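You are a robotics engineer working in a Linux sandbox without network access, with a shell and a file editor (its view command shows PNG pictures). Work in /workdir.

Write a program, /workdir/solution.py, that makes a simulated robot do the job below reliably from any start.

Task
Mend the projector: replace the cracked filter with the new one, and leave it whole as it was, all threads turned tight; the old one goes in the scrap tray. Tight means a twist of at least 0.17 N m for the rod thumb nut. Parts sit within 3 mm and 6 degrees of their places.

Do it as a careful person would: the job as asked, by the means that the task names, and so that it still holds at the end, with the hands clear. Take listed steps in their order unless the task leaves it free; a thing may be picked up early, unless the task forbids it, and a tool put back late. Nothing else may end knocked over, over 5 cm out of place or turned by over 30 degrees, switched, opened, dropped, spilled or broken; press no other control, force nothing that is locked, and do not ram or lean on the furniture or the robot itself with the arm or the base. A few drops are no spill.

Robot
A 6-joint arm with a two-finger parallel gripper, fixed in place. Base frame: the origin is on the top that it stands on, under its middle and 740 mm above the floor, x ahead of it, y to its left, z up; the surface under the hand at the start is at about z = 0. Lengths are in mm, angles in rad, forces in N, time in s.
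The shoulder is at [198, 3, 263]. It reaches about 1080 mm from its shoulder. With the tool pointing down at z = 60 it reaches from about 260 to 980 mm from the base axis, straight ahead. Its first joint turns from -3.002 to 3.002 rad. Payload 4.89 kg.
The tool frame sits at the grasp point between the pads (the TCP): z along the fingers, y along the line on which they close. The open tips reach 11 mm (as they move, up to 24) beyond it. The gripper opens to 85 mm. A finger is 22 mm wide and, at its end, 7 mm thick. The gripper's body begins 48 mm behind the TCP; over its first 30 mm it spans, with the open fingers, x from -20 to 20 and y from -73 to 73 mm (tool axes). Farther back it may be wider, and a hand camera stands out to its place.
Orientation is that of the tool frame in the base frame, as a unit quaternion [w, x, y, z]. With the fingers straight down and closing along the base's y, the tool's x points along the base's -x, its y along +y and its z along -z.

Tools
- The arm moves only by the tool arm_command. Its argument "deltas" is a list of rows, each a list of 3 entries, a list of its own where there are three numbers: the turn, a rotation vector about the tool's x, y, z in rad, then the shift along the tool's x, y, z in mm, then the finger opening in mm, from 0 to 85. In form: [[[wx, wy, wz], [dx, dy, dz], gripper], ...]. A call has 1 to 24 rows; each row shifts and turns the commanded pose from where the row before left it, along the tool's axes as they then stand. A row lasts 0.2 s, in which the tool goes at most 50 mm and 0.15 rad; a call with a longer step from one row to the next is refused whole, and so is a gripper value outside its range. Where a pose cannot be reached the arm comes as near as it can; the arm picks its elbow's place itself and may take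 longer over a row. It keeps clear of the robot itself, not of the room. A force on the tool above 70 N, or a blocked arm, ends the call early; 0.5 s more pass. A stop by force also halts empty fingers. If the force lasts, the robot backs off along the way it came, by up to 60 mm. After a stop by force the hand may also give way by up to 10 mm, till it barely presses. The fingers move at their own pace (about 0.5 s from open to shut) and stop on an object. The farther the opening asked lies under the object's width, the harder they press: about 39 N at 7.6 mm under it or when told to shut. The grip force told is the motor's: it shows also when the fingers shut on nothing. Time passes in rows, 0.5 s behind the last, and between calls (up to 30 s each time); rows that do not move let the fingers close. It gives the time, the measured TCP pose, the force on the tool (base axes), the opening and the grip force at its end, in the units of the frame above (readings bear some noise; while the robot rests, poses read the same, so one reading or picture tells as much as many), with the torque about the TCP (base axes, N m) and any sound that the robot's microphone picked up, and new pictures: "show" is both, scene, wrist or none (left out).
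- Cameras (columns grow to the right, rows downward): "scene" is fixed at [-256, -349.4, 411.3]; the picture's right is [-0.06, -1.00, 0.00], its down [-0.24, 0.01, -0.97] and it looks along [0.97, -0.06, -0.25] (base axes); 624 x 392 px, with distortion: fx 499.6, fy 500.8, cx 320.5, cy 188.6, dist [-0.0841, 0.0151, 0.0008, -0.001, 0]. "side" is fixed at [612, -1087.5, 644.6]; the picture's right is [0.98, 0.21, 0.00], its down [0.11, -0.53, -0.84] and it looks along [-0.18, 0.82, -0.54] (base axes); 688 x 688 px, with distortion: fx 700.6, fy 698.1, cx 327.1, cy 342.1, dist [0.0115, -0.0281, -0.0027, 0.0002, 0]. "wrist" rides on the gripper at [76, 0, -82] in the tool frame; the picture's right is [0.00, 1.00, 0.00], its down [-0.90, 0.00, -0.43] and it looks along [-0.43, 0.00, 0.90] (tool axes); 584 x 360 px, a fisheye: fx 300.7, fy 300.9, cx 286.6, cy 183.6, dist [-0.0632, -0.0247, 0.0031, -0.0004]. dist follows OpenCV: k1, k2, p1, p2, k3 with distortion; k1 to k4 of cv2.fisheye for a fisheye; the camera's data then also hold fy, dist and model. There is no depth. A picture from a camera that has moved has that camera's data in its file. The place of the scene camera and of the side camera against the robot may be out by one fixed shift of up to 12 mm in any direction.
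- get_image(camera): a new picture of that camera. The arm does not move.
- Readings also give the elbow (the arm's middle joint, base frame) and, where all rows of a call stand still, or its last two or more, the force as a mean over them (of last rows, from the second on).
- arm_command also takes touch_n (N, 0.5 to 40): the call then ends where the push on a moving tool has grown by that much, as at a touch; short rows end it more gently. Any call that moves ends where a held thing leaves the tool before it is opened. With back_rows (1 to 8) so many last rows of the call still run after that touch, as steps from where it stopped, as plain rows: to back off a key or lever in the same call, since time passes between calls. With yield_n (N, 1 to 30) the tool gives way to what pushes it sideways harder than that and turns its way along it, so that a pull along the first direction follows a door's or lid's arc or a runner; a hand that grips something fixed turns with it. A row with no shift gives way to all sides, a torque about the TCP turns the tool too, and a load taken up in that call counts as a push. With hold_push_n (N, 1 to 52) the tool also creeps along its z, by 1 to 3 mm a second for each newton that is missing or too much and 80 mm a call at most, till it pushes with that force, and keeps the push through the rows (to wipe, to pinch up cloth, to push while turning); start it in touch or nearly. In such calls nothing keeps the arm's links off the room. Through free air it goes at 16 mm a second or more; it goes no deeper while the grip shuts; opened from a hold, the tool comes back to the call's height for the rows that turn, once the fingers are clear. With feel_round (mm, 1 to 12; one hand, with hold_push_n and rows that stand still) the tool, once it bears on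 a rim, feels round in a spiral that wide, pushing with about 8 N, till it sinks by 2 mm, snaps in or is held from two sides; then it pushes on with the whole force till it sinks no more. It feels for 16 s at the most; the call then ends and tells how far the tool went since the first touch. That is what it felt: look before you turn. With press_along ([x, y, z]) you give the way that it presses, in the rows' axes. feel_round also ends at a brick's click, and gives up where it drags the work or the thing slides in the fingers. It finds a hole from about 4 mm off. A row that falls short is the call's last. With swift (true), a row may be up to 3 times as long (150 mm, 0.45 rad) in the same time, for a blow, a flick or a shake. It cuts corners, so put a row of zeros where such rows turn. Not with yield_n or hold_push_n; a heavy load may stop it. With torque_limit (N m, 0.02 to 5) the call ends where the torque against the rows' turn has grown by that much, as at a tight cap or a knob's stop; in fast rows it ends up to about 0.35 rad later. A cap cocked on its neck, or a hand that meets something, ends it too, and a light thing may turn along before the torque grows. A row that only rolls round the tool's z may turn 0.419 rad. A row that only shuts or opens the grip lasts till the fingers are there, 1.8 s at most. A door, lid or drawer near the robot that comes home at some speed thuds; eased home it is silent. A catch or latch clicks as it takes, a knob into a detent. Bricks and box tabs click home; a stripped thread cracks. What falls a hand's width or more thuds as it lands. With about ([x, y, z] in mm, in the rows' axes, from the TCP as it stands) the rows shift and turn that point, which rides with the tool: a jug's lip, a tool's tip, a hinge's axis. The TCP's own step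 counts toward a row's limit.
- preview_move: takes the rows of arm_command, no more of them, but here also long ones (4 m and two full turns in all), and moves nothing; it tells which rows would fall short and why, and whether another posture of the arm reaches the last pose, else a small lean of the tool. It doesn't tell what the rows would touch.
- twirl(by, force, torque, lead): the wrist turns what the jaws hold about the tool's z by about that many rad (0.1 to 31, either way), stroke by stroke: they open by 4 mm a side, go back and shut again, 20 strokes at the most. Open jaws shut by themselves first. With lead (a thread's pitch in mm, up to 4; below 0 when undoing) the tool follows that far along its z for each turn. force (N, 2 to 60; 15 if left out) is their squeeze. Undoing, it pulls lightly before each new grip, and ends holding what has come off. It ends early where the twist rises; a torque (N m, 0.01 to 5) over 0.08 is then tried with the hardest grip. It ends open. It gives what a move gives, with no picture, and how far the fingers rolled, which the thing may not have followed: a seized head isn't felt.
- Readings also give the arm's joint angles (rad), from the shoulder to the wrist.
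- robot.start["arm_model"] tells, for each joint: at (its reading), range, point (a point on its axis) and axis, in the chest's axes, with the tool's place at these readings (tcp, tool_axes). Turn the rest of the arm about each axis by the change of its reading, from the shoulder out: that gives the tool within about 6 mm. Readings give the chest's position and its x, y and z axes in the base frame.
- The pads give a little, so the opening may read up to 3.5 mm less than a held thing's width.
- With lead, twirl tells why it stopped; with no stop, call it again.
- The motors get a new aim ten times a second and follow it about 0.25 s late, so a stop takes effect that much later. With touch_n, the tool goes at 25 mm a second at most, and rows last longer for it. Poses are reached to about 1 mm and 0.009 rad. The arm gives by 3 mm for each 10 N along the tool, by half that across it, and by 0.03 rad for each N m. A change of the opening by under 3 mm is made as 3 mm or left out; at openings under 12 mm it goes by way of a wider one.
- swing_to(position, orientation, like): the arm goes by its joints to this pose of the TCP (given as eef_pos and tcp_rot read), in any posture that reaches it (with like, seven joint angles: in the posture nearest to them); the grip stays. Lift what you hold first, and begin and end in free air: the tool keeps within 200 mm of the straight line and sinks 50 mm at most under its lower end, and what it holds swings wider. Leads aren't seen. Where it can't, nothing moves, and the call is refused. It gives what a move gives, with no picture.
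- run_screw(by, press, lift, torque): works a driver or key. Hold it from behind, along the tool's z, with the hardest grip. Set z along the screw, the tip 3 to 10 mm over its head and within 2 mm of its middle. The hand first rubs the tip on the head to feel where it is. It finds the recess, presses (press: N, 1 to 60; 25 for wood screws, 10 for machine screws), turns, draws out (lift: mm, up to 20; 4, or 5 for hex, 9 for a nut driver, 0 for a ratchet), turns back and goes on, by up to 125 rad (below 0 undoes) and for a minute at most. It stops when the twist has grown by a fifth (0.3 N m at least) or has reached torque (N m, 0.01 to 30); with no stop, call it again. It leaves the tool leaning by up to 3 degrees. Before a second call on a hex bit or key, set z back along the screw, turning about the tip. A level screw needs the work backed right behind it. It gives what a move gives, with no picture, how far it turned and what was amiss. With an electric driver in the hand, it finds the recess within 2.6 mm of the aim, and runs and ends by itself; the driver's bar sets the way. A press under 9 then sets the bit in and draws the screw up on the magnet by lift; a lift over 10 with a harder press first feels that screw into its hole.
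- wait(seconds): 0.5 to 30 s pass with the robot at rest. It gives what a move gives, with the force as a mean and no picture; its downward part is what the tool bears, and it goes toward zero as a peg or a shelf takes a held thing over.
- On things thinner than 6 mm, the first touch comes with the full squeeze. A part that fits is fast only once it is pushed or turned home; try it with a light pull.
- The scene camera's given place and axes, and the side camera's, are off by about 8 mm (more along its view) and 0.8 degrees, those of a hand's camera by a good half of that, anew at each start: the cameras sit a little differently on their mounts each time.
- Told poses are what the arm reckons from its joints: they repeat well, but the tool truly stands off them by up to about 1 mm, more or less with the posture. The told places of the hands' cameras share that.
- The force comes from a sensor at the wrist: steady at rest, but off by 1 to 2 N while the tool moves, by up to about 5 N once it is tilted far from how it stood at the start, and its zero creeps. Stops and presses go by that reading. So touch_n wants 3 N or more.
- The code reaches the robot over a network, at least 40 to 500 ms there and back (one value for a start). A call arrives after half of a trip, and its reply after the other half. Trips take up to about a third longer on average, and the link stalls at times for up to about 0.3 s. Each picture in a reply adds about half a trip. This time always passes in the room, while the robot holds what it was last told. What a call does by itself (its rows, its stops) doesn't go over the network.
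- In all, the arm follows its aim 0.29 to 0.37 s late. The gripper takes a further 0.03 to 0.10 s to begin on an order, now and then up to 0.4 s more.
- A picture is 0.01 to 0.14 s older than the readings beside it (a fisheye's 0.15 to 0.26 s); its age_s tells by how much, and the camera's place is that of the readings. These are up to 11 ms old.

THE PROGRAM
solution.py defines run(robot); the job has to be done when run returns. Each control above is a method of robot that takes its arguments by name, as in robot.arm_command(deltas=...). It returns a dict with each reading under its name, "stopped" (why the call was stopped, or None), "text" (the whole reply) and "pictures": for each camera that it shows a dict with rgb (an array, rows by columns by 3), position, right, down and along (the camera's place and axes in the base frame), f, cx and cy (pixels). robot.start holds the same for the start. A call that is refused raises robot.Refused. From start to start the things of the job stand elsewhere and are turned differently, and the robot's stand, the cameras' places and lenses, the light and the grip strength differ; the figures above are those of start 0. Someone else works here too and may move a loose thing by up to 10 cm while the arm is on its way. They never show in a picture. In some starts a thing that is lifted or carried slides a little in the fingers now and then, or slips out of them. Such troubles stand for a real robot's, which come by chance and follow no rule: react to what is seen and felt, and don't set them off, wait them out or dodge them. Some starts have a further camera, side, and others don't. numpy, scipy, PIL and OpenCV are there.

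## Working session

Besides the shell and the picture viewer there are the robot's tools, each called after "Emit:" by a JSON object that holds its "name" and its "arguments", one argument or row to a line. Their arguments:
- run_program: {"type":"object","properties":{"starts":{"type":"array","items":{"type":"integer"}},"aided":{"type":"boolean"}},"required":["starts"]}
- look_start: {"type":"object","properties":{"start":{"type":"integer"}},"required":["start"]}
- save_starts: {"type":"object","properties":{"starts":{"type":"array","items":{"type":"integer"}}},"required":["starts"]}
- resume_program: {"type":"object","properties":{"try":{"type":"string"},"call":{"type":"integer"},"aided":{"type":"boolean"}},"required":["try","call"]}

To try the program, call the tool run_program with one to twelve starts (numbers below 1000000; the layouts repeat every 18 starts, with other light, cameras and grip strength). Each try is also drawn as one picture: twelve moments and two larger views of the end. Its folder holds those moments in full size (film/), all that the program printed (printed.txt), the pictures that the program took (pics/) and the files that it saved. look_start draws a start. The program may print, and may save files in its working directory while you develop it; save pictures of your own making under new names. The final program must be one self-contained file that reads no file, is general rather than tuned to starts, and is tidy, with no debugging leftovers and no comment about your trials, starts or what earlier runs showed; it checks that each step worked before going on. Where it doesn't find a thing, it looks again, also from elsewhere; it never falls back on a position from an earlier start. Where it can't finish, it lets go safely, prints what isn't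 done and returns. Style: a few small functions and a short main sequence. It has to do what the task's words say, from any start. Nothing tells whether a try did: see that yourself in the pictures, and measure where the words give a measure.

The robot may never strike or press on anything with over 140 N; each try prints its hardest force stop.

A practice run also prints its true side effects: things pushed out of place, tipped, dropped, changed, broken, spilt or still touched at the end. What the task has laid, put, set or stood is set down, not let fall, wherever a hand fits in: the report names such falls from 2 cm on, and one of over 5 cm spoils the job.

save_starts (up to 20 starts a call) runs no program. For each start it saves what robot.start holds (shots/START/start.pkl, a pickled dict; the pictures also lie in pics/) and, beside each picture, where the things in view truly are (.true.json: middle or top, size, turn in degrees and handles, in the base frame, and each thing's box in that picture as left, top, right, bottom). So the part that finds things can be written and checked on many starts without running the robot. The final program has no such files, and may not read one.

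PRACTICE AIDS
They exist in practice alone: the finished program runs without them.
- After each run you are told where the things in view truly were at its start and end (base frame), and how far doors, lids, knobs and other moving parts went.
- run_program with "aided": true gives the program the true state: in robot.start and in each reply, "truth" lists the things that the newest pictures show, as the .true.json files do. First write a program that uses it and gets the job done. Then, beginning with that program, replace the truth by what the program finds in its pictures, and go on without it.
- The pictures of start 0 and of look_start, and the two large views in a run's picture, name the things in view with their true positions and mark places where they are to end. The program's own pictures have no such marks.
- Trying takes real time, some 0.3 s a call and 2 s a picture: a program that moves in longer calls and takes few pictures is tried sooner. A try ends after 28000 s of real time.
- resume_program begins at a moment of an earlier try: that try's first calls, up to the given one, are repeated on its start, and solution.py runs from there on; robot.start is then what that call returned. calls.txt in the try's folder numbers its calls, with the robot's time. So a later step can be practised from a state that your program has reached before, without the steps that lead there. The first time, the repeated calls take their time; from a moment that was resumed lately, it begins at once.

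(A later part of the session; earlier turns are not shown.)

```bash
cd /workdir; cat > tools_layout.py <<'E'
import pickle,json,glob,sys
import numpy as np, cv2
for i in range(18):
    s=pickle.load(open(f'shots/{i}/start.pkl','rb'))
    print('----',i,s['eef_pos'], s['joint angles'])
    seen={}
    for c in s['pictures']:
        t=json.load(open(f'shots/{i}/pics/000_{c}.true.json'))
        for th in t['things']:
            key=(th['name'],tuple(th.get('centre',th.get('top'))))
            seen.setdefault(key,[th,[]])[1].append(c)
    for k,(th,cs) in seen.items():
        print('   ',k,th['size'],th['yaw'],th.get('tilt'),th.get('foot_top_z'),cs, {a:b for a,b in th.items() if a not in('name','centre','top','size','yaw','tilt','foot_top_z','box')})
E
python3 tools_layout.py
python3 -c "
import cv2,numpy as np
for c,sz,cols in (('side',(660,660),3),('scene',(624,392),3),('wrist',(584,360),3)):
    ims=[cv2.resize(cv2.imread(f'shots/{i}/pics/000_{c}.png'),sz) for i in range(18)]
    for i,im in enumerate(ims): cv2.putText(im,str(i),(5,25),0,0.9,(0,255,255),2)
    per=6 if c=='side' else 9
    for k in range(0,18,per):
        g=ims[k:k+per]
        cv2.imwrite(f'/tmp/m_{c}_{k//per}.png',np.vstack([np.hstack(g[r:r+cols]) for r in range(0,per,cols)]))
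"
```

```text
---- 0 [206.0, -521.5, 396.9] [-1.545, 0.087, 0.0, 1.606, 1.695, 1.571, -1.546]
    ('grating plate', (524.0, -300.0, 49.0)) [84.0, 44.0, 18.0] -45.0 0 [40.0, 58.0] ['scene', 'wrist', 'side'] {}
    ('lens plate', (524.0, -300.0, 67.0)) [84.0, 44.0, 18.0] -45.0 0 [58.0, 76.0] ['scene', 'wrist', 'side'] {}
    ('new filter', (532.0, -509.0, 9.0)) [84.0, 44.0, 18.0] 64.0 0 [0.0, 18.0] ['scene', 'wrist', 'side'] {}
    ('rod thumb nut', (500.0, -276.0, 102.0)) [25.0, 25.0, 15.0] -45.0 0 [94.0, 109.0] ['scene', 'wrist', 'side'] {}
    ('rod thumb nut', (548.0, -324.0, 102.0)) [25.0, 25.0, 15.0] -45.0 0 [94.0, 109.0] ['scene', 'wrist', 'side'] {}
    ('cracked filter', (524.0, -300.0, 85.0)) [84.0, 44.0, 18.0] -45.0 0 [76.0, 94.0] ['scene', 'wrist', 'side'] {}
    ('scrap tray', (676.0, -375.0, 4.0)) [119.0, 89.0] -45.0 None None ['scene', 'wrist', 'side'] {}
---- 1 [349.1, -267.0, 319.8] [-1.093, -0.25, 0.0, 2.114, 1.861, 1.571, -1.094]
    ('grating plate', (419.0, -54.0, 49.0)) [84.0, 44.0, 18.0] -45.0 0 [40.0, 58.0] ['scene', 'wrist', 'side'] {}
    ('lens plate', (419.0, -54.0, 67.0)) [84.0, 44.0, 18.0] -45.0 0 [58.0, 76.0] ['scene', 'wrist', 'side'] {}
    ('new filter', (368.0, -244.0, 9.0)) [84.0, 44.0, 18.0] 61.0 0 [0.0, 18.0] ['scene', 'wrist', 'side'] {}
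    ('rod thumb nut', (395.0, -30.0, 101.0)) [25.0, 25.0, 15.0] -45.0 0 [94.0, 109.0] ['scene', 'wrist', 'side'] {}
    ('rod thumb nut', (443.0, -78.0, 101.0)) [25.0, 25.0, 15.0] -45.0 0 [94.0, 109.0] ['scene', 'wrist', 'side'] {}
    ('cracked filter', (419.0, -54.0, 85.0)) [84.0, 44.0, 18.0] -45.0 0 [76.0, 94.0] ['scene', 'wrist', 'side'] {}
    ('scrap tray', (571.0, -129.0, 4.0)) [119.0, 89.0] -45.0 None None ['scene', 'wrist', 'side'] {}
    ('scrap tray', (571.0, -129.0, 11.0)) [125.0, 95.0, 22.0] -45.0 0 [0.0, 22.0] ['scene', 'wrist', 'side'] {}
---- 2 [553.2, 89.9, 391.5] [-0.091, -0.009, 0.0, 1.719, 1.71, 1.571, -0.091]
    ('grating plate', (634.0, 9.0, 49.0)) [84.0, 44.0, 18.0] 0.0 0 [40.0, 58.0] ['scene', 'wrist', 'side'] {}
    ('lens plate', (634.0, 9.0, 67.0)) [84.0, 44.0, 18.0] 0.0 0 [58.0, 76.0] ['scene', 'wrist', 'side'] {}
    ('new filter', (791.0, -78.0, 9.0)) [84.0, 44.0, 18.0] 128.0 0 [0.0, 18.0] ['scene', 'wrist', 'side'] {}
    ('rod thumb nut', (600.0, 9.0, 102.0)) [25.0, 25.0, 15.0] 0.0 0 [94.0, 109.0] ['scene', 'wrist', 'side'] {}
    ('rod thumb nut', (668.0, 9.0, 102.0)) [25.0, 25.0, 15.0] 0.0 0 [94.0, 109.0] ['scene', 'wrist', 'side'] {}
    ('cracked filter', (634.0, 9.0, 85.0)) [84.0, 44.0, 18.0] 0.0 0 [76.0, 94.0] ['scene', 'wrist', 'side'] {}
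    ('scrap tray', (785.0, 55.0, 4.0)) [119.0, 89.0] 10.0 None None ['scene', 'wrist', 'side'] {}
    ('projector leaflet', (652.0, 269.0, 133.0)) [420.0, 193.0, 265.0] -7.0 0 [0.0, 265.0] ['scene', 'wrist', 'side'] {}
    ('red plug', (348.0, 128.0, 8.0)) [16.0, 15.0, 50.0] 0.0 90 [0.0, 15.0] ['scene', 'wrist', 'side'] {}
---- 3 [545.6, 332.6, 321.6] [0.372, 0.232, 0.0, 1.632, 1.864, 1.571, 0.37]
    ('grating plate', (285.0, 258.0, 49.0)) [84.0, 44.0, 18.0] 0.0 0 [40.0, 58.0] ['scene', 'wrist', 'side'] {}
    ('lens plate', (285.0, 258.0, 67.0)) [84.0, 44.0, 18.0] 0.0 0 [58.0, 76.0] ['scene', 'wrist', 'side'] {}
    ('new filter', (438.0, 90.0, 9.0)) [84.0, 44.0, 18.0] -11.0 0 [0.0, 18.0] ['scene', 'wrist', 'side'] {}
    ('rod thumb nut', (251.0, 258.0, 101.0)) [25.0, 25.0, 15.0] 0.0 0 [94.0, 109.0] ['scene', 'wrist', 'side'] {}
    ('rod thumb nut', (319.0, 258.0, 101.0)) [25.0, 25.0, 15.0] 0.0 0 [94.0, 109.0] ['scene', 'wrist', 'side'] {}
    ('cracked filter', (285.0, 258.0, 85.0)) [84.0, 44.0, 18.0] 0.0 0 [76.0, 94.0] ['scene', 'wrist', 'side'] {}
    ('scrap tray', (417.0, 318.0, 4.0)) [119.0, 89.0] 149.0 None None ['scene', 'wrist', 'side'] {}
    ('scrap tray', (417.0, 318.0, 11.0)) [125.0, 95.0, 22.0] 149.0 0 [0.0, 22.0] ['scene', 'wrist', 'side'] {}
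    ('projector leaflet', (262.0, 534.0, 133.0)) [420.0, 193.0, 265.0] -7.0 0 [0.0, 265.0] ['scene', 'wrist', 'side'] {}
---- 4 [464.4, 163.7, 329.1] [0.072, -0.143, 0.0, 2.005, 1.861, 1.569, 0.07]
    ('grating plate', (455.0, -161.0, 49.0)) [84.0, 44.0, 18.0] -45.0 0 [40.0, 58.0] ['scene', 'wrist', 'side'] {}
    ('lens plate', (455.0, -161.0, 67.0)) [84.0, 44.0, 18.0] -45.0 0 [58.0, 76.0] ['scene', 'wrist', 'side'] {}
    ('new filter', (490.0, -319.0, 9.0)) [84.0, 44.0, 18.0] -81.0 0 [0.0, 18.0] ['scene', 'wrist', 'side'] {}
    ('rod thumb nut', (431.0, -136.0, 101.0)) [25.0, 25.0, 15.0] -45.0 0 [94.0, 109.0] ['scene', 'wrist', 'side'] {}
    ('rod thumb nut', (479.0, -185.0, 101.0)) [25.0, 25.0, 15.0] -45.0 0 [94.0, 109.0] ['scene', 'wrist', 'side'] {}
    ('cracked filter', (455.0, -161.0, 85.0)) [84.0, 44.0, 18.0] -45.0 0 [76.0, 94.0] ['scene', 'wrist', 'side'] {}
    ('scrap tray', (607.0, -235.0, 4.0)) [119.0, 89.0] -45.0 None None ['scene', 'wrist', 'side'] {}
    ('red plug', (338.0, 126.0, 8.0)) [16.0, 15.0, 50.0] -45.0 90 [0.0, 15.0] ['scene', 'wrist', 'side'] {}
    ('green plug', (306.0, 160.0, 8.0)) [16.0, 15.0, 53.0] -45.0 90 [0.0, 15.0] ['scene', 'wrist', 'side'] {}
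    ('yellow plug', (273.0, 193.0, 8.0)) [16.0, 15.0, 53.0] -45.0 90 [0.0, 15.0] ['scene', 'wrist', 'side'] {}
    ('projector leaflet', (701.0, -33.0, 133.0)) [420.0, 193.0, 265.0] -35.0 0 [0.0, 265.0] ['scene', 'wrist', 'side'] {}
---- 5 [429.3, -172.0, 372.0] [-0.771, -0.244, 0.0, 1.972, 1.73, 1.571, -0.771]
    ('grating plate', (258.0, -285.0, 49.0)) [84.0, 44.0, 18.0] -90.0 0 [40.0, 58.0] ['scene', 'wrist', 'side'] {}
    ('lens plate', (258.0, -285.0, 67.0)) [84.0, 44.0, 18.0] -90.0 0 [58.0, 76.0] ['scene', 'wrist', 'side'] {}
    ('new filter', (80.0, -404.0, 9.0)) [84.0, 44.0, 18.0] -179.0 0 [0.0, 18.0] ['scene', 'wrist', 'side'] {}
    ('rod thumb nut', (258.0, -251.0, 101.0)) [25.0, 25.0, 15.0] -90.0 0 [94.0, 109.0] ['scene', 'wrist', 'side'] {}
    ('rod thumb nut', (258.0, -319.0, 101.0)) [25.0, 25.0, 15.0] -90.0 0 [94.0, 109.0] ['scene', 'wrist', 'side'] {}
    ('cracked filter', (258.0, -285.0, 85.0)) [84.0, 44.0, 18.0] -90.0 0 [76.0, 94.0] ['scene', 'wrist', 'side'] {}
    ('scrap tray', (209.0, -445.0, 4.0)) [119.0, 89.0] -8.0 None None ['scene', 'wrist', 'side'] {}
    ('projector leaflet', (467.0, -266.0, 133.0)) [420.0, 193.0, 265.0] -81.0 0 [0.0, 265.0] ['scene', 'wrist', 'side'] {}
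    ('red plug', (378.0, 0.0, 8.0)) [16.0, 15.0, 50.0] -90.0 90 [0.0, 15.0] ['scene', 'wrist', 'side'] {}
    ('green plug', (379.0, 47.0, 8.0)) [16.0, 15.0, 53.0] -90.0 90 [0.0, 15.0] ['scene', 'wrist', 'side'] {}
---- 6 [474.4, 0.8, 387.2] [-0.33, -0.227, 0.0, 1.92, 1.693, 1.571, -0.332]
    ('grating plate', (524.0, -300.0, 49.0)) [84.0, 44.0, 18.0] -45.0 0 [40.0, 58.0] ['scene', 'wrist', 'side'] {}
    ('lens plate', (524.0, -300.0, 67.0)) [84.0, 44.0, 18.0] -45.0 0 [58.0, 76.0] ['scene', 'wrist', 'side'] {}
    ('new filter', (592.0, -248.0, 9.0)) [84.0, 44.0, 18.0] 146.0 0 [0.0, 18.0] ['scene', 'wrist', 'side'] {}
    ('rod thumb nut', (500.0, -276.0, 102.0)) [25.0, 25.0, 15.0] -45.0 0 [94.0, 109.0] ['scene', 'wrist', 'side'] {}
    ('rod thumb nut', (548.0, -324.0, 102.0)) [25.0, 25.0, 15.0] -45.0 0 [94.0, 109.0] ['scene', 'wrist', 'side'] {}
    ('cracked filter', (524.0, -300.0, 85.0)) [84.0, 44.0, 18.0] -45.0 0 [76.0, 94.0] ['scene', 'wrist', 'side'] {}
    ('scrap tray', (676.0, -375.0, 4.0)) [119.0, 89.0] -45.0 None None ['scene', 'wrist', 'side'] {}
    ('red plug', (407.0, -14.0, 8.0)) [16.0, 15.0, 50.0] -45.0 90 [0.0, 15.0] ['scene', 'wrist', 'side'] {}
    ('green plug', (375.0, 20.0, 8.0)) [16.0, 15.0, 53.0] -45.0 90 [0.0, 15.0] ['scene', 'wrist', 'side'] {}
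    ('yellow plug', (342.0, 53.0, 8.0)) [16.0, 15.0, 53.0] -45.0 90 [0.0, 15.0] ['scene', 'wrist', 'side'] {}
    ('projector leaflet', (728.0, -150.0, 133.0)) [420.0, 193.0, 265.0] -43.0 0 [0.0, 265.0] ['scene', 'wrist', 'side'] {}
---- 7 [281.3, 485.5, 367.3] [0.89, 0.075, 0.0, 1.695, 1.77, 1.571, 0.892]
    ('grating plate', (635.0, 208.0, 49.0)) [84.0, 44.0, 18.0] 0.0 0 [40.0, 58.0] ['scene', 'wrist', 'side'] {}
    ('lens plate', (635.0, 208.0, 67.0)) [84.0, 44.0, 18.0] 0.0 0 [58.0, 76.0] ['scene', 'wrist', 'side'] {}
    ('new filter', (692.0, 85.0, 9.0)) [84.0, 44.0, 18.0] 54.0 0 [0.0, 18.0] ['scene', 'wrist', 'side'] {}
    ('rod thumb nut', (601.0, 208.0, 102.0)) [25.0, 25.0, 15.0] 0.0 0 [94.0, 109.0] ['scene', 'wrist', 'side'] {}
    ('rod thumb nut', (669.0, 208.0, 102.0)) [25.0, 25.0, 15.0] 0.0 0 [94.0, 109.0] ['scene', 'wrist', 'side'] {}
    ('cracked filter', (635.0, 208.0, 85.0)) [84.0, 44.0, 18.0] 0.0 0 [76.0, 94.0] ['scene', 'wrist', 'side'] {}
    ('scrap tray', (873.0, 147.0, 4.0)) [119.0, 89.0] 124.0 None None ['scene', 'wrist', 'side'] {}
    ('green plug', (303.0, 329.0, 8.0)) [16.0, 15.0, 53.0] 0.0 90 [0.0, 15.0] ['scene', 'wrist', 'side'] {}
    ('yellow plug', (256.0, 329.0, 8.0)) [16.0, 15.0, 53.0] 0.0 90 [0.0, 15.0] ['scene', 'wrist', 'side'] {}
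    ('red plug', (350.0, 328.0, 8.0)) [16.0, 15.0, 50.0] 0.0 90 [0.0, 15.0] ['scene', 'wrist', 'side'] {}
---- 8 [255.8, -432.8, 371.4] [-1.431, -0.068, 0.0, 1.827, 1.759, 1.571, -1.431]
    ('grating plate', (490.0, -125.0, 49.0)) [84.0, 44.0, 18.0] -45.0 0 [40.0, 58.0] ['scene', 'wrist', 'side'] {}
    ('lens plate', (490.0, -125.0, 67.0)) [84.0, 44.0, 18.0] -45.0 0 [58.0, 76.0] ['scene', 'wrist', 'side'] {}
    ('new filter', (499.0, -253.0, 9.0)) [84.0, 44.0, 18.0] -83.0 0 [0.0, 18.0] ['scene', 'wrist', 'side'] {}
    ('rod thumb nut', (466.0, -101.0, 101.0)) [25.0, 25.0, 15.0] -45.0 0 [94.0, 109.0] ['scene', 'wrist', 'side'] {}
    ('rod thumb nut', (514.0, -149.0, 101.0)) [25.0, 25.0, 15.0] -45.0 0 [94.0, 109.0] ['scene', 'wrist', 'side'] {}
    ('cracked filter', (490.0, -125.0, 85.0)) [84.0, 44.0, 18.0] -45.0 0 [76.0, 94.0] ['scene', 'wrist', 'side'] {}
    ('scrap tray', (642.0, -199.0, 4.0)) [119.0, 89.0] -45.0 None None ['scene', 'wrist', 'side'] {}
---- 9 [13.7, -593.9, 330.5] [-1.876, 0.243, 0.0, 1.593, 1.838, 1.571, -1.876]
    ('grating plate', (258.0, -285.0, 49.0)) [84.0, 44.0, 18.0] -90.0 0 [40.0, 58.0] ['scene', 'wrist', 'side'] {}
    ('lens plate', (258.0, -285.0, 67.0)) [84.0, 44.0, 18.0] -90.0 0 [58.0, 76.0] ['scene', 'wrist', 'side'] {}
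    ('new filter', (122.0, -346.0, 9.0)) [84.0, 44.0, 18.0] -53.0 0 [0.0, 18.0] ['scene', 'wrist', 'side'] {}
    ('rod thumb nut', (258.0, -251.0, 101.0)) [25.0, 25.0, 15.0] -90.0 0 [94.0, 109.0] ['scene', 'wrist', 'side'] {}
    ('rod thumb nut', (258.0, -319.0, 101.0)) [25.0, 25.0, 15.0] -90.0 0 [94.0, 109.0] ['scene', 'wrist', 'side'] {}
    ('cracked filter', (258.0, -285.0, 85.0)) [84.0, 44.0, 18.0] -90.0 0 [76.0, 94.0] ['scene', 'wrist', 'side'] {}
    ('scrap tray', (313.0, -445.0, 4.0)) [119.0, 89.0] -90.0 None None ['scene', 'wrist', 'side'] {}
---- 10 [-49.6, -558.1, 366.4] [-2.002, 0.161, 0.0, 1.6, 1.759, 1.573, -2.002]
    ('grating plate', (158.0, -385.0, 49.0)) [84.0, 44.0, 18.0] -90.0 0 [40.0, 58.0] ['scene', 'wrist', 'side'] {}
    ('lens plate', (158.0, -385.0, 67.0)) [84.0, 44.0, 18.0] -90.0 0 [58.0, 76.0] ['scene', 'wrist', 'side'] {}
    ('new filter', (189.0, -658.0, 9.0)) [84.0, 44.0, 18.0] 12.0 0 [0.0, 18.0] ['scene', 'wrist', 'side'] {}
    ('rod thumb nut', (158.0, -351.0, 101.0)) [25.0, 25.0, 15.0] -90.0 0 [94.0, 109.0] ['scene', 'wrist', 'side'] {}
    ('rod thumb nut', (158.0, -419.0, 101.0)) [25.0, 25.0, 15.0] -90.0 0 [94.0, 109.0] ['scene', 'wrist', 'side'] {}
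    ('cracked filter', (158.0, -385.0, 85.0)) [84.0, 44.0, 18.0] -90.0 0 [76.0, 94.0] ['scene', 'wrist', 'side'] {}
    ('scrap tray', (57.0, -490.0, 4.0)) [119.0, 89.0] 42.0 None None ['scene', 'wrist', 'side'] {}
    ('scrap tray', (57.0, -490.0, 11.0)) [125.0, 95.0, 22.0] 42.0 0 [0.0, 22.0] ['scene', 'wrist', 'side'] {}
---- 11 [435.6, -177.7, 318.6] [-0.771, -0.188, 0.0, 2.07, 1.88, 1.571, -0.771]
    ('grating plate', (208.0, -285.0, 49.0)) [84.0, 44.0, 18.0] -90.0 0 [40.0, 58.0] ['scene', 'wrist', 'side'] {}
    ('lens plate', (208.0, -285.0, 67.0)) [84.0, 44.0, 18.0] -90.0 0 [58.0, 76.0] ['scene', 'wrist', 'side'] {}
    ('new filter', (337.0, -300.0, 9.0)) [84.0, 44.0, 18.0] -89.0 0 [0.0, 18.0] ['scene', 'wrist', 'side'] {}
    ('rod thumb nut', (208.0, -251.0, 101.0)) [25.0, 25.0, 15.0] -90.0 0 [94.0, 109.0] ['scene', 'wrist', 'side'] {}
    ('rod thumb nut', (208.0, -319.0, 101.0)) [25.0, 25.0, 15.0] -90.0 0 [94.0, 109.0] ['scene', 'wrist', 'side'] {}
    ('cracked filter', (208.0, -285.0, 85.0)) [84.0, 44.0, 18.0] -90.0 0 [76.0, 94.0] ['scene', 'wrist', 'side'] {}
    ('scrap tray', (263.0, -445.0, 4.0)) [119.0, 89.0] -90.0 None None ['scene', 'wrist', 'side'] {}
    ('projector leaflet', (498.0, -389.0, 133.0)) [420.0, 193.0, 265.0] -97.0 0 [0.0, 265.0] ['scene', 'wrist', 'side'] {}
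    ('red plug', (328.0, 0.0, 8.0)) [16.0, 15.0, 50.0] -90.0 90 [0.0, 15.0] ['scene', 'wrist', 'side'] {}
    ('green plug', (329.0, 47.0, 8.0)) [16.0, 15.0, 53.0] -90.0 90 [0.0, 15.0] ['scene', 'wrist', 'side'] {}
    ('yellow plug', (329.0, 94.0, 8.0)) [16.0, 15.0, 53.0] -90.0 90 [0.0, 15.0] ['scene', 'wrist', 'side'] {}
    ('scrap tray', (263.0, -445.0, 11.0)) [125.0, 95.0, 22.0] -90.0 0 [0.0, 22.0] ['scene', 'wrist', 'side'] {}
---- 12 [85.2, -477.5, 340.0] [-1.803, -0.044, 0.0, 1.888, 1.845, 1.569, -1.803]
    ('grating plate', (258.0, -585.0, 49.0)) [84.0, 44.0, 18.0] -90.0 0 [40.0, 58.0] ['scene', 'wrist', 'side'] {}
    ('lens plate', (258.0, -585.0, 67.0)) [84.0, 44.0, 18.0] -90.0 0 [58.0, 76.0] ['scene', 'wrist', 'side'] {}
    ('new filter', (335.0, -517.0, 9.0)) [84.0, 44.0, 18.0] 146.0 0 [0.0, 18.0] ['scene', 'wrist', 'side'] {}
    ('rod thumb nut', (258.0, -551.0, 101.0)) [25.0, 25.0, 15.0] -90.0 0 [94.0, 109.0] ['scene', 'wrist', 'side'] {}
    ('rod thumb nut', (258.0, -619.0, 101.0)) [25.0, 25.0, 15.0] -90.0 0 [94.0, 109.0] ['scene', 'wrist', 'side'] {}
    ('cracked filter', (258.0, -585.0, 85.0)) [84.0, 44.0, 18.0] -90.0 0 [76.0, 94.0] ['scene', 'wrist', 'side'] {}
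    ('scrap tray', (228.0, -802.0, 4.0)) [119.0, 89.0] -105.0 None None ['scene', 'wrist', 'side'] {}
---- 13 [461.3, -195.4, 298.2] [-0.757, -0.089, 0.0, 2.042, 1.953, 1.571, -0.757]
    ('grating plate', (635.0, 8.0, 49.0)) [84.0, 44.0, 18.0] 0.0 0 [40.0, 58.0] ['scene', 'wrist', 'side'] {}
    ('lens plate', (635.0, 8.0, 67.0)) [84.0, 44.0, 18.0] 0.0 0 [58.0, 76.0] ['scene', 'wrist', 'side'] {}
    ('new filter', (732.0, -105.0, 9.0)) [84.0, 44.0, 18.0] -37.0 0 [0.0, 18.0] ['scene', 'wrist', 'side'] {}
    ('rod thumb nut', (601.0, 8.0, 102.0)) [25.0, 25.0, 15.0] 0.0 0 [94.0, 109.0] ['scene', 'wrist', 'side'] {}
    ('rod thumb nut', (669.0, 8.0, 102.0)) [25.0, 25.0, 15.0] 0.0 0 [94.0, 109.0] ['scene', 'wrist', 'side'] {}
    ('cracked filter', (635.0, 8.0, 85.0)) [84.0, 44.0, 18.0] 0.0 0 [76.0, 94.0] ['scene', 'wrist', 'side'] {}
    ('scrap tray', (795.0, 63.0, 4.0)) [119.0, 89.0] 0.0 None None ['scene', 'wrist', 'side'] {}
---- 14 [450.6, 100.2, 387.8] [-0.087, -0.26, 0.0, 1.943, 1.682, 1.571, -0.087]
    ('grating plate', (384.0, -90.0, 49.0)) [84.0, 44.0, 18.0] -45.0 0 [40.0, 58.0] ['scene', 'wrist', 'side'] {}
    ('lens plate', (384.0, -90.0, 67.0)) [84.0, 44.0, 18.0] -45.0 0 [58.0, 76.0] ['scene', 'wrist', 'side'] {}
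    ('new filter', (345.0, -270.0, 9.0)) [84.0, 44.0, 18.0] 7.0 0 [0.0, 18.0] ['scene', 'wrist', 'side'] {}
    ('rod thumb nut', (360.0, -66.0, 101.0)) [25.0, 25.0, 15.0] -45.0 0 [94.0, 109.0] ['scene', 'wrist', 'side'] {}
    ('rod thumb nut', (408.0, -114.0, 101.0)) [25.0, 25.0, 15.0] -45.0 0 [94.0, 109.0] ['scene', 'wrist', 'side'] {}
    ('cracked filter', (384.0, -90.0, 85.0)) [84.0, 44.0, 18.0] -45.0 0 [76.0, 94.0] ['scene', 'wrist', 'side'] {}
    ('scrap tray', (536.0, -164.0, 4.0)) [119.0, 89.0] -45.0 None None ['scene', 'wrist', 'side'] {}
    ('projector leaflet', (601.0, 50.0, 133.0)) [420.0, 193.0, 265.0] -46.0 0 [0.0, 265.0] ['scene', 'wrist', 'side'] {}
    ('red plug', (267.0, 196.0, 8.0)) [16.0, 15.0, 50.0] -45.0 90 [0.0, 15.0] ['scene', 'wrist', 'side'] {}
---- 15 [376.6, -326.8, 364.6] [-1.101, -0.117, 0.0, 1.89, 1.775, 1.569, -1.101]
    ('grating plate', (349.0, -125.0, 49.0)) [84.0, 44.0, 18.0] -45.0 0 [40.0, 58.0] ['scene', 'wrist', 'side'] {}
    ('lens plate', (349.0, -125.0, 67.0)) [84.0, 44.0, 18.0] -45.0 0 [58.0, 76.0] ['scene', 'wrist', 'side'] {}
    ('new filter', (333.0, -331.0, 9.0)) [84.0, 44.0, 18.0] -140.0 0 [0.0, 18.0] ['scene', 'wrist', 'side'] {}
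    ('rod thumb nut', (325.0, -101.0, 101.0)) [25.0, 25.0, 15.0] -45.0 0 [94.0, 109.0] ['scene', 'wrist', 'side'] {}
    ('rod thumb nut', (373.0, -149.0, 101.0)) [25.0, 25.0, 15.0] -45.0 0 [94.0, 109.0] ['scene', 'wrist', 'side'] {}
    ('cracked filter', (349.0, -125.0, 85.0)) [84.0, 44.0, 18.0] -45.0 0 [76.0, 94.0] ['scene', 'wrist', 'side'] {}
    ('scrap tray', (501.0, -199.0, 4.0)) [119.0, 89.0] -45.0 None None ['scene', 'wrist', 'side'] {}
    ('scrap tray', (501.0, -199.0, 11.0)) [125.0, 95.0, 22.0] -45.0 0 [0.0, 22.0] ['scene', 'wrist', 'side'] {}
---- 16 [381.5, -205.7, 356.1] [-0.929, -0.307, 0.0, 2.058, 1.751, 1.571, -0.927]
    ('grating plate', (455.0, -161.0, 49.0)) [84.0, 44.0, 18.0] -45.0 0 [40.0, 58.0] ['scene', 'wrist', 'side'] {}
    ('lens plate', (455.0, -161.0, 67.0)) [84.0, 44.0, 18.0] -45.0 0 [58.0, 76.0] ['scene', 'wrist', 'side'] {}
    ('new filter', (461.0, -395.0, 9.0)) [84.0, 44.0, 18.0] -148.0 0 [0.0, 18.0] ['scene', 'wrist', 'side'] {}
    ('rod thumb nut', (431.0, -136.0, 101.0)) [25.0, 25.0, 15.0] -45.0 0 [94.0, 109.0] ['scene', 'wrist', 'side'] {}
    ('rod thumb nut', (479.0, -185.0, 101.0)) [25.0, 25.0, 15.0] -45.0 0 [94.0, 109.0] ['scene', 'wrist', 'side'] {}
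    ('cracked filter', (455.0, -161.0, 85.0)) [84.0, 44.0, 18.0] -45.0 0 [76.0, 94.0] ['scene', 'wrist', 'side'] {}
    ('scrap tray', (607.0, -235.0, 4.0)) [119.0, 89.0] -45.0 None None ['scene', 'wrist', 'side'] {}
    ('scrap tray', (607.0, -235.0, 11.0)) [125.0, 95.0, 22.0] -45.0 0 [0.0, 22.0] ['scene', 'wrist', 'side'] {}
---- 17 [361.2, 324.4, 379.3] [0.515, -0.155, 0.0, 1.885, 1.731, 1.569, 0.513]
    ('grating plate', (635.0, 108.0, 49.0)) [84.0, 44.0, 18.0] 0.0 0 [40.0, 58.0] ['scene', 'wrist', 'side'] {}
    ('lens plate', (635.0, 108.0, 67.0)) [84.0, 44.0, 18.0] 0.0 0 [58.0, 76.0] ['scene', 'wrist', 'side'] {}
    ('new filter', (932.0, 160.0, 9.0)) [84.0, 44.0, 18.0] -151.0 0 [0.0, 18.0] ['scene', 'wrist', 'side'] {}
    ('rod thumb nut', (601.0, 108.0, 102.0)) [25.0, 25.0, 15.0] 0.0 0 [94.0, 109.0] ['scene', 'wrist', 'side'] {}
    ('rod thumb nut', (669.0, 108.0, 102.0)) [25.0, 25.0, 15.0] 0.0 0 [94.0, 109.0] ['scene', 'wrist', 'side'] {}
    ('cracked filter', (635.0, 108.0, 85.0)) [84.0, 44.0, 18.0] 0.0 0 [76.0, 94.0] ['scene', 'wrist', 'side'] {}
    ('scrap tray', (658.0, 208.0, 4.0)) [119.0, 89.0] 178.0 None None ['scene', 'wrist', 'side'] {}
    ('red plug', (350.0, 228.0, 8.0)) [16.0, 15.0, 50.0] 0.0 90 [0.0, 15.0] ['scene', 'wrist', 'side'] {}
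    ('green plug', (303.0, 229.0, 8.0)) [16.0, 15.0, 53.0] 0.0 90 [0.0, 15.0] ['scene', 'wrist', 'side'] {}
    ('yellow plug', (256.0, 229.0, 8.0)) [16.0, 15.0, 53.0] 0.0 90 [0.0, 15.0] ['scene', 'wrist', 'side'] {}
    ('projector leaflet', (650.0, 404.0, 133.0)) [420.0, 193.0, 265.0] 2.0 0 [0.0, 265.0] ['scene', 'wrist', 'side'] {}
```

View /tmp/m_side_0.png

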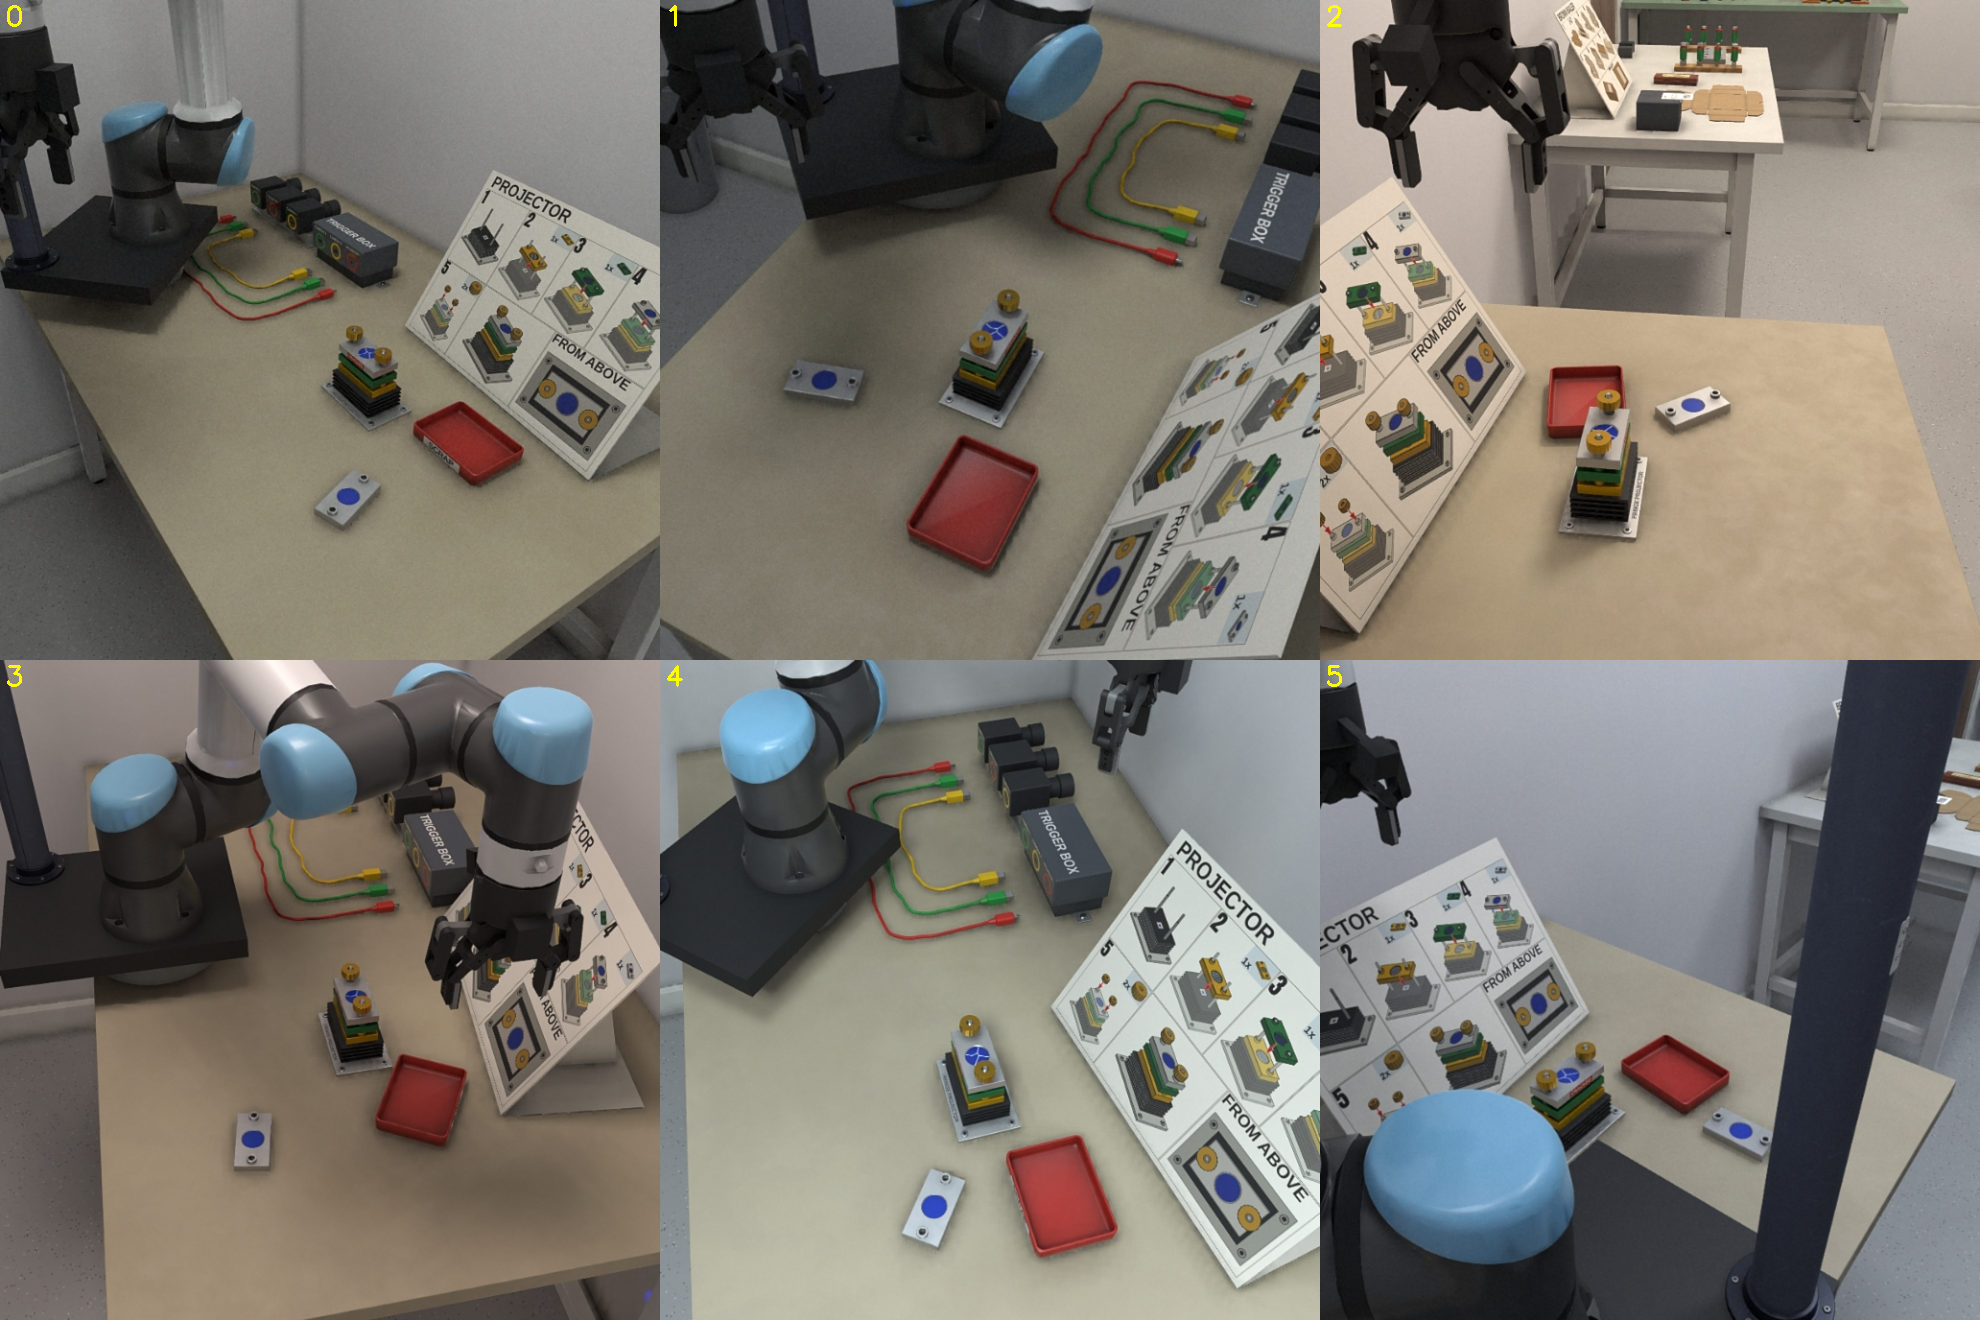

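View /tmp/m_scene_0.png

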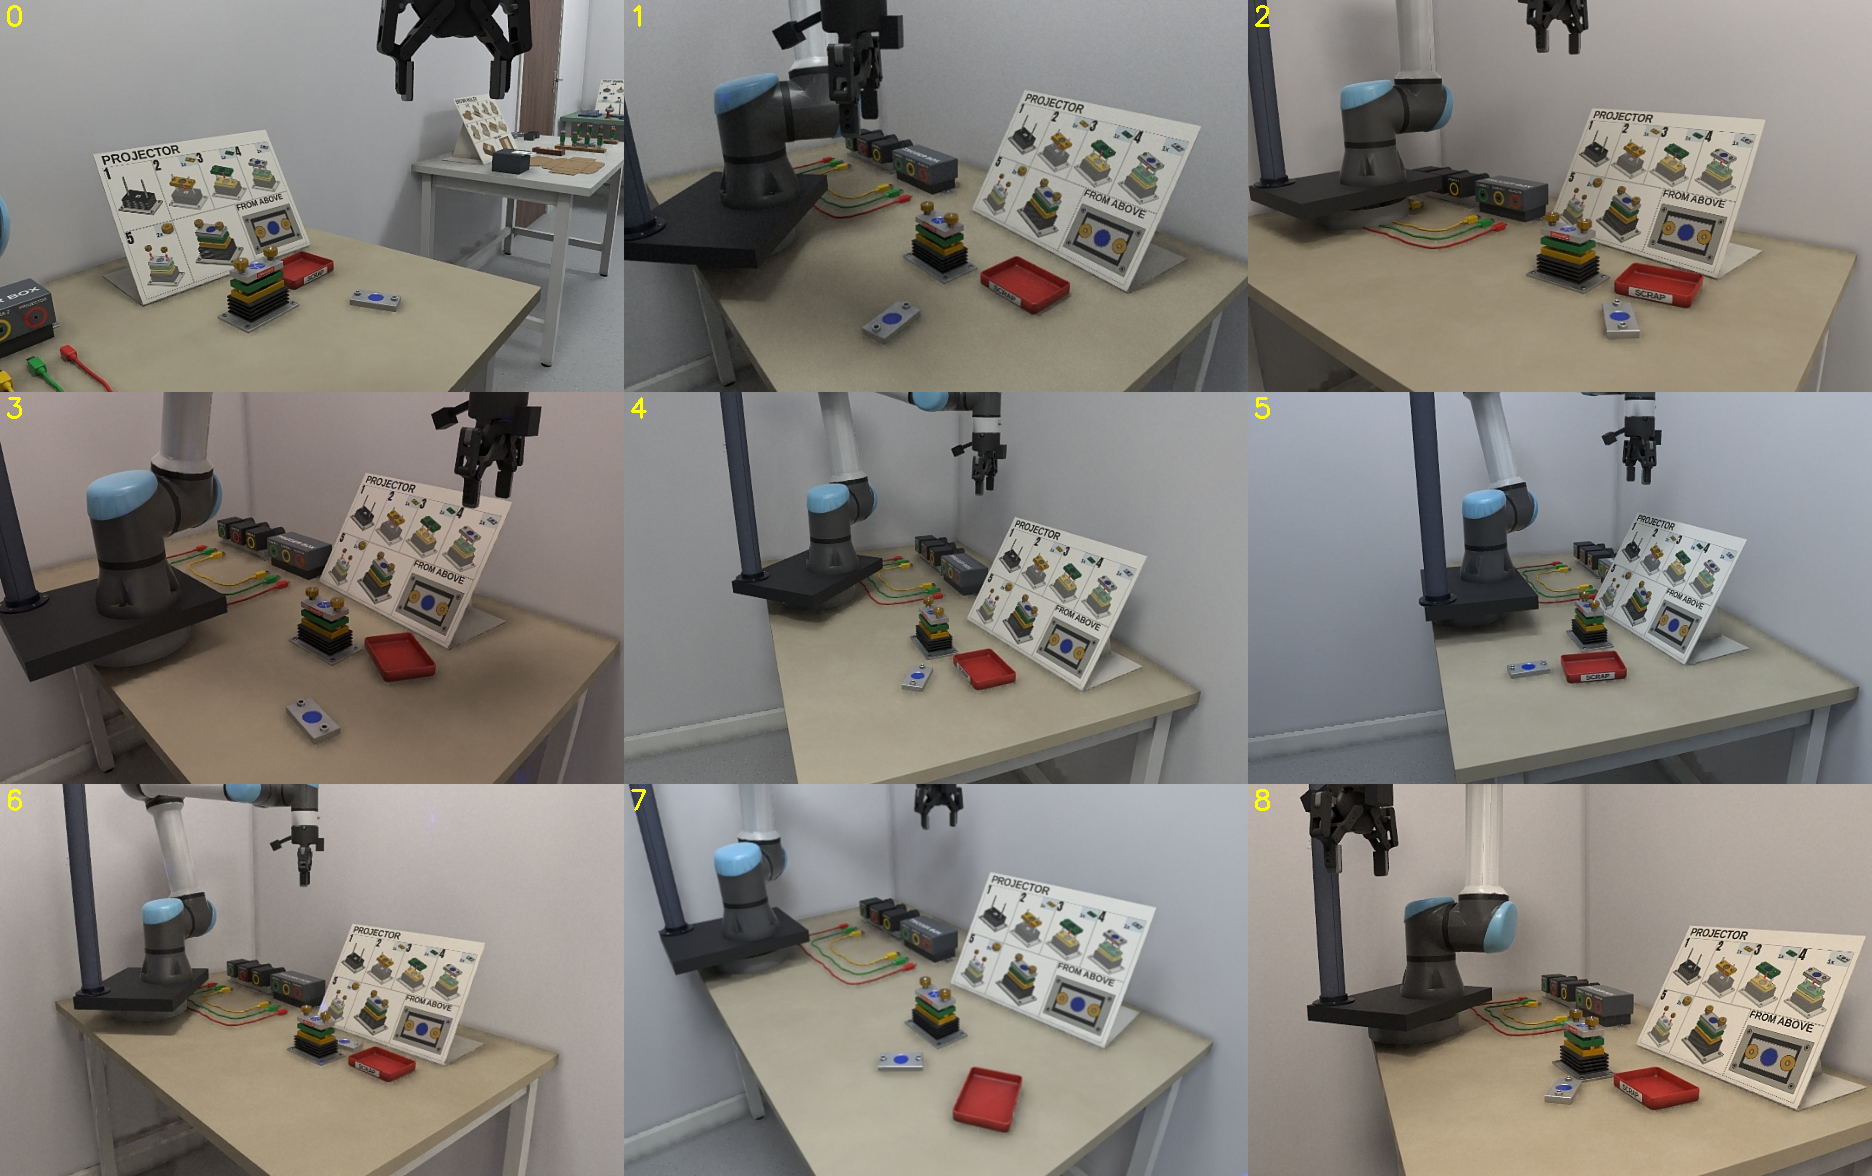

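View /tmp/m_scene_1.png

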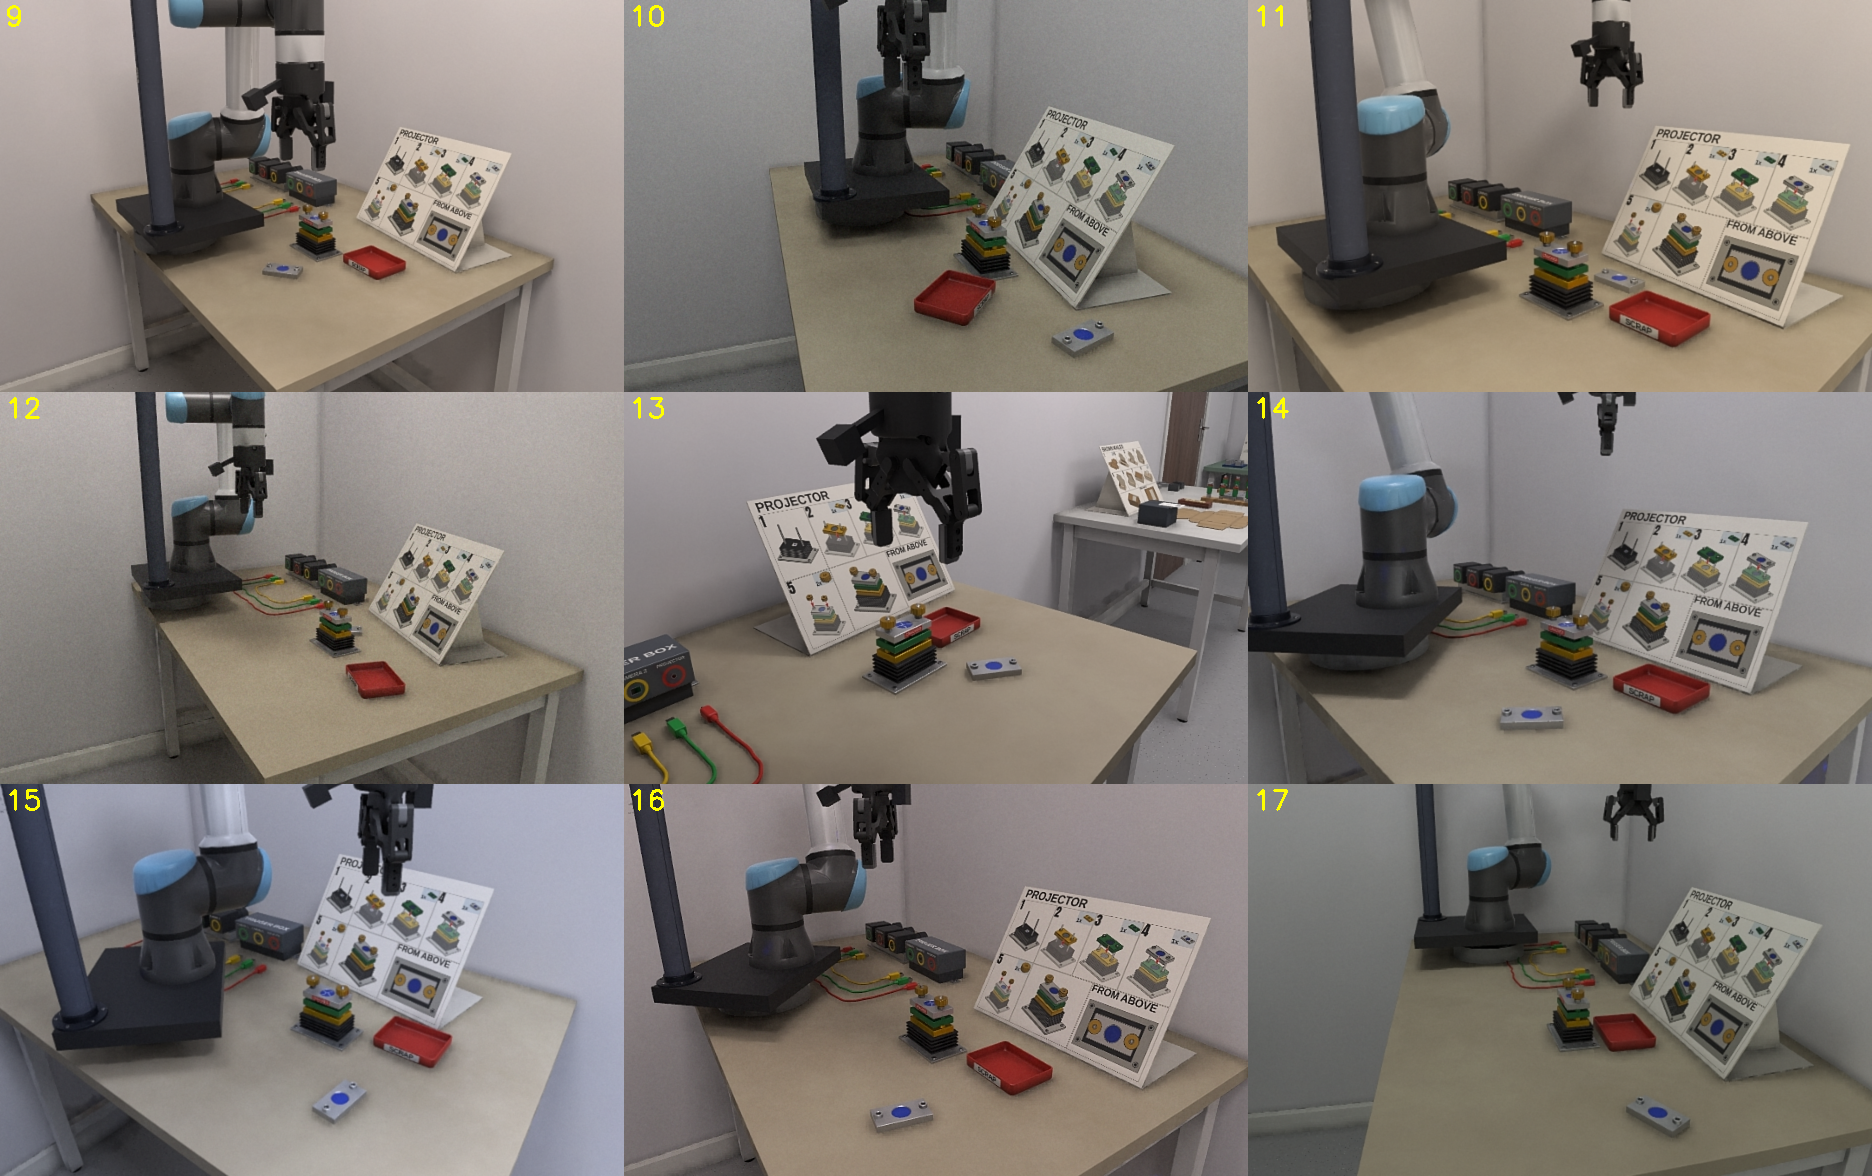

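```bash
cd /workdir; mkdir -p dev; cat > dev/base.py <<'E'
import numpy as np, cv2, pickle
from scipy.spatial.transform import Rotation as Rot

def quat_R(q): return Rot.from_quat([q[1],q[2],q[3],q[0]]).as_matrix()
def down(yaw):
    "tool z down, tool x along the heading yaw"
    c,s=np.cos(yaw),np.sin(yaw)
    return np.array([[c,s,0],[s,-c,0],[0,0,-1.]])
class Arm:
    def __init__(s,robot):
        s.r=robot; s.last=robot.start; s.grip=85.; s.log=[]
    @property
    def p(s): return np.array(s.last['eef_pos'],float)
    @property
    def R(s): return quat_R(s.last['tcp_rot'])
    def call(s,name,**kw):
        s.last=getattr(s.r,name)(**kw); return s.last
    def rows(s,p,R,step=45,turn=0.14):
        p0,R0=s.p,s.R
        w=Rot.from_matrix(R0.T@R).as_rotvec(); d=np.asarray(p,float)-p0
        n=int(max(1,np.ceil(np.linalg.norm(d)/step),np.ceil(np.linalg.norm(w)/turn)))
        out=[]
        for i in range(n):
            Ri=R0@Rot.from_rotvec(w*i/n).as_matrix()
            out.append([(w/n).tolist(),(Ri.T@d/n).tolist(),s.grip])
        return out
    def go(s,p,R=None,step=45,**kw):
        R=s.R if R is None else R
        rows=s.rows(p,R,step)
        for i in range(0,len(rows),24):
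            s.call('arm_command',deltas=rows[i:i+24],**kw)
        return s.last
    def show(s,tag=''):
        l=s.last
        print(tag,{k:v for k,v in l.items() if k not in('text','pictures','truth','arm_model','chest axes','chest position','elbow')})
    def snap(s,cam='wrist'):
        r=s.r.get_image(camera=cam)
        s.log.append((cam,r['pictures'][cam],s.last['eef_pos'],s.last['tcp_rot'],r.get('truth')))
        return r
E
cat > dev/e1.py <<'E'
def run(robot):
    a=Arm(robot)
    T=robot.start['truth']; print(T)
    th={t['name']:t for t in (T['things'] if isinstance(T,dict) else T)}
    c=np.array(th['cracked filter']['centre']); yaw=np.radians(th['cracked filter']['yaw'])
    nf=np.array(th['new filter']['centre']); ny=np.radians(th['new filter']['yaw'])
    a.go([c[0],c[1],330],down(yaw+np.pi)); a.show('above'); print(a.last['text'])
    r=a.snap(); print(r.keys(), r['text'])
    a.go([c[0],c[1],200],down(yaw+np.pi)); a.show('200'); a.snap()
    a.go([c[0],c[1],200],down(yaw+np.pi)); a.show('200 again')
    a.go([c[0],c[1],140],down(yaw+np.pi)); a.show('140'); a.snap()
    a.go([c[0],c[1],140],down(yaw+1.5*np.pi)); a.show('140'); a.snap()
    u=np.array([np.cos(yaw),np.sin(yaw),0]); v=np.array([-u[1],u[0],0])
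    a.go([c[0],c[1],140]+v*40,down(yaw+1.5*np.pi)); a.show('140'); a.snap()
    a.go([c[0],c[1],140]-v*50,down(yaw+1.5*np.pi)); a.show('140'); a.snap()
    a.go([c[0],c[1],200],down(yaw+1.5*np.pi))
    a.go([nf[0],nf[1],200],down(ny+np.pi)); a.show('nf'); a.snap()
    a.go([nf[0],nf[1],60],down(ny+np.pi)); a.show('nf'); a.snap()
    a.go([nf[0],nf[1],40],down(ny+np.pi/2)); a.show('nf'); a.snap()
    a.snap('side'); a.snap('scene')
    pickle.dump(a.log,open('log.pkl','wb'))
E
cat dev/base.py dev/e1.py > solution.py
```

```text
(no output)
```

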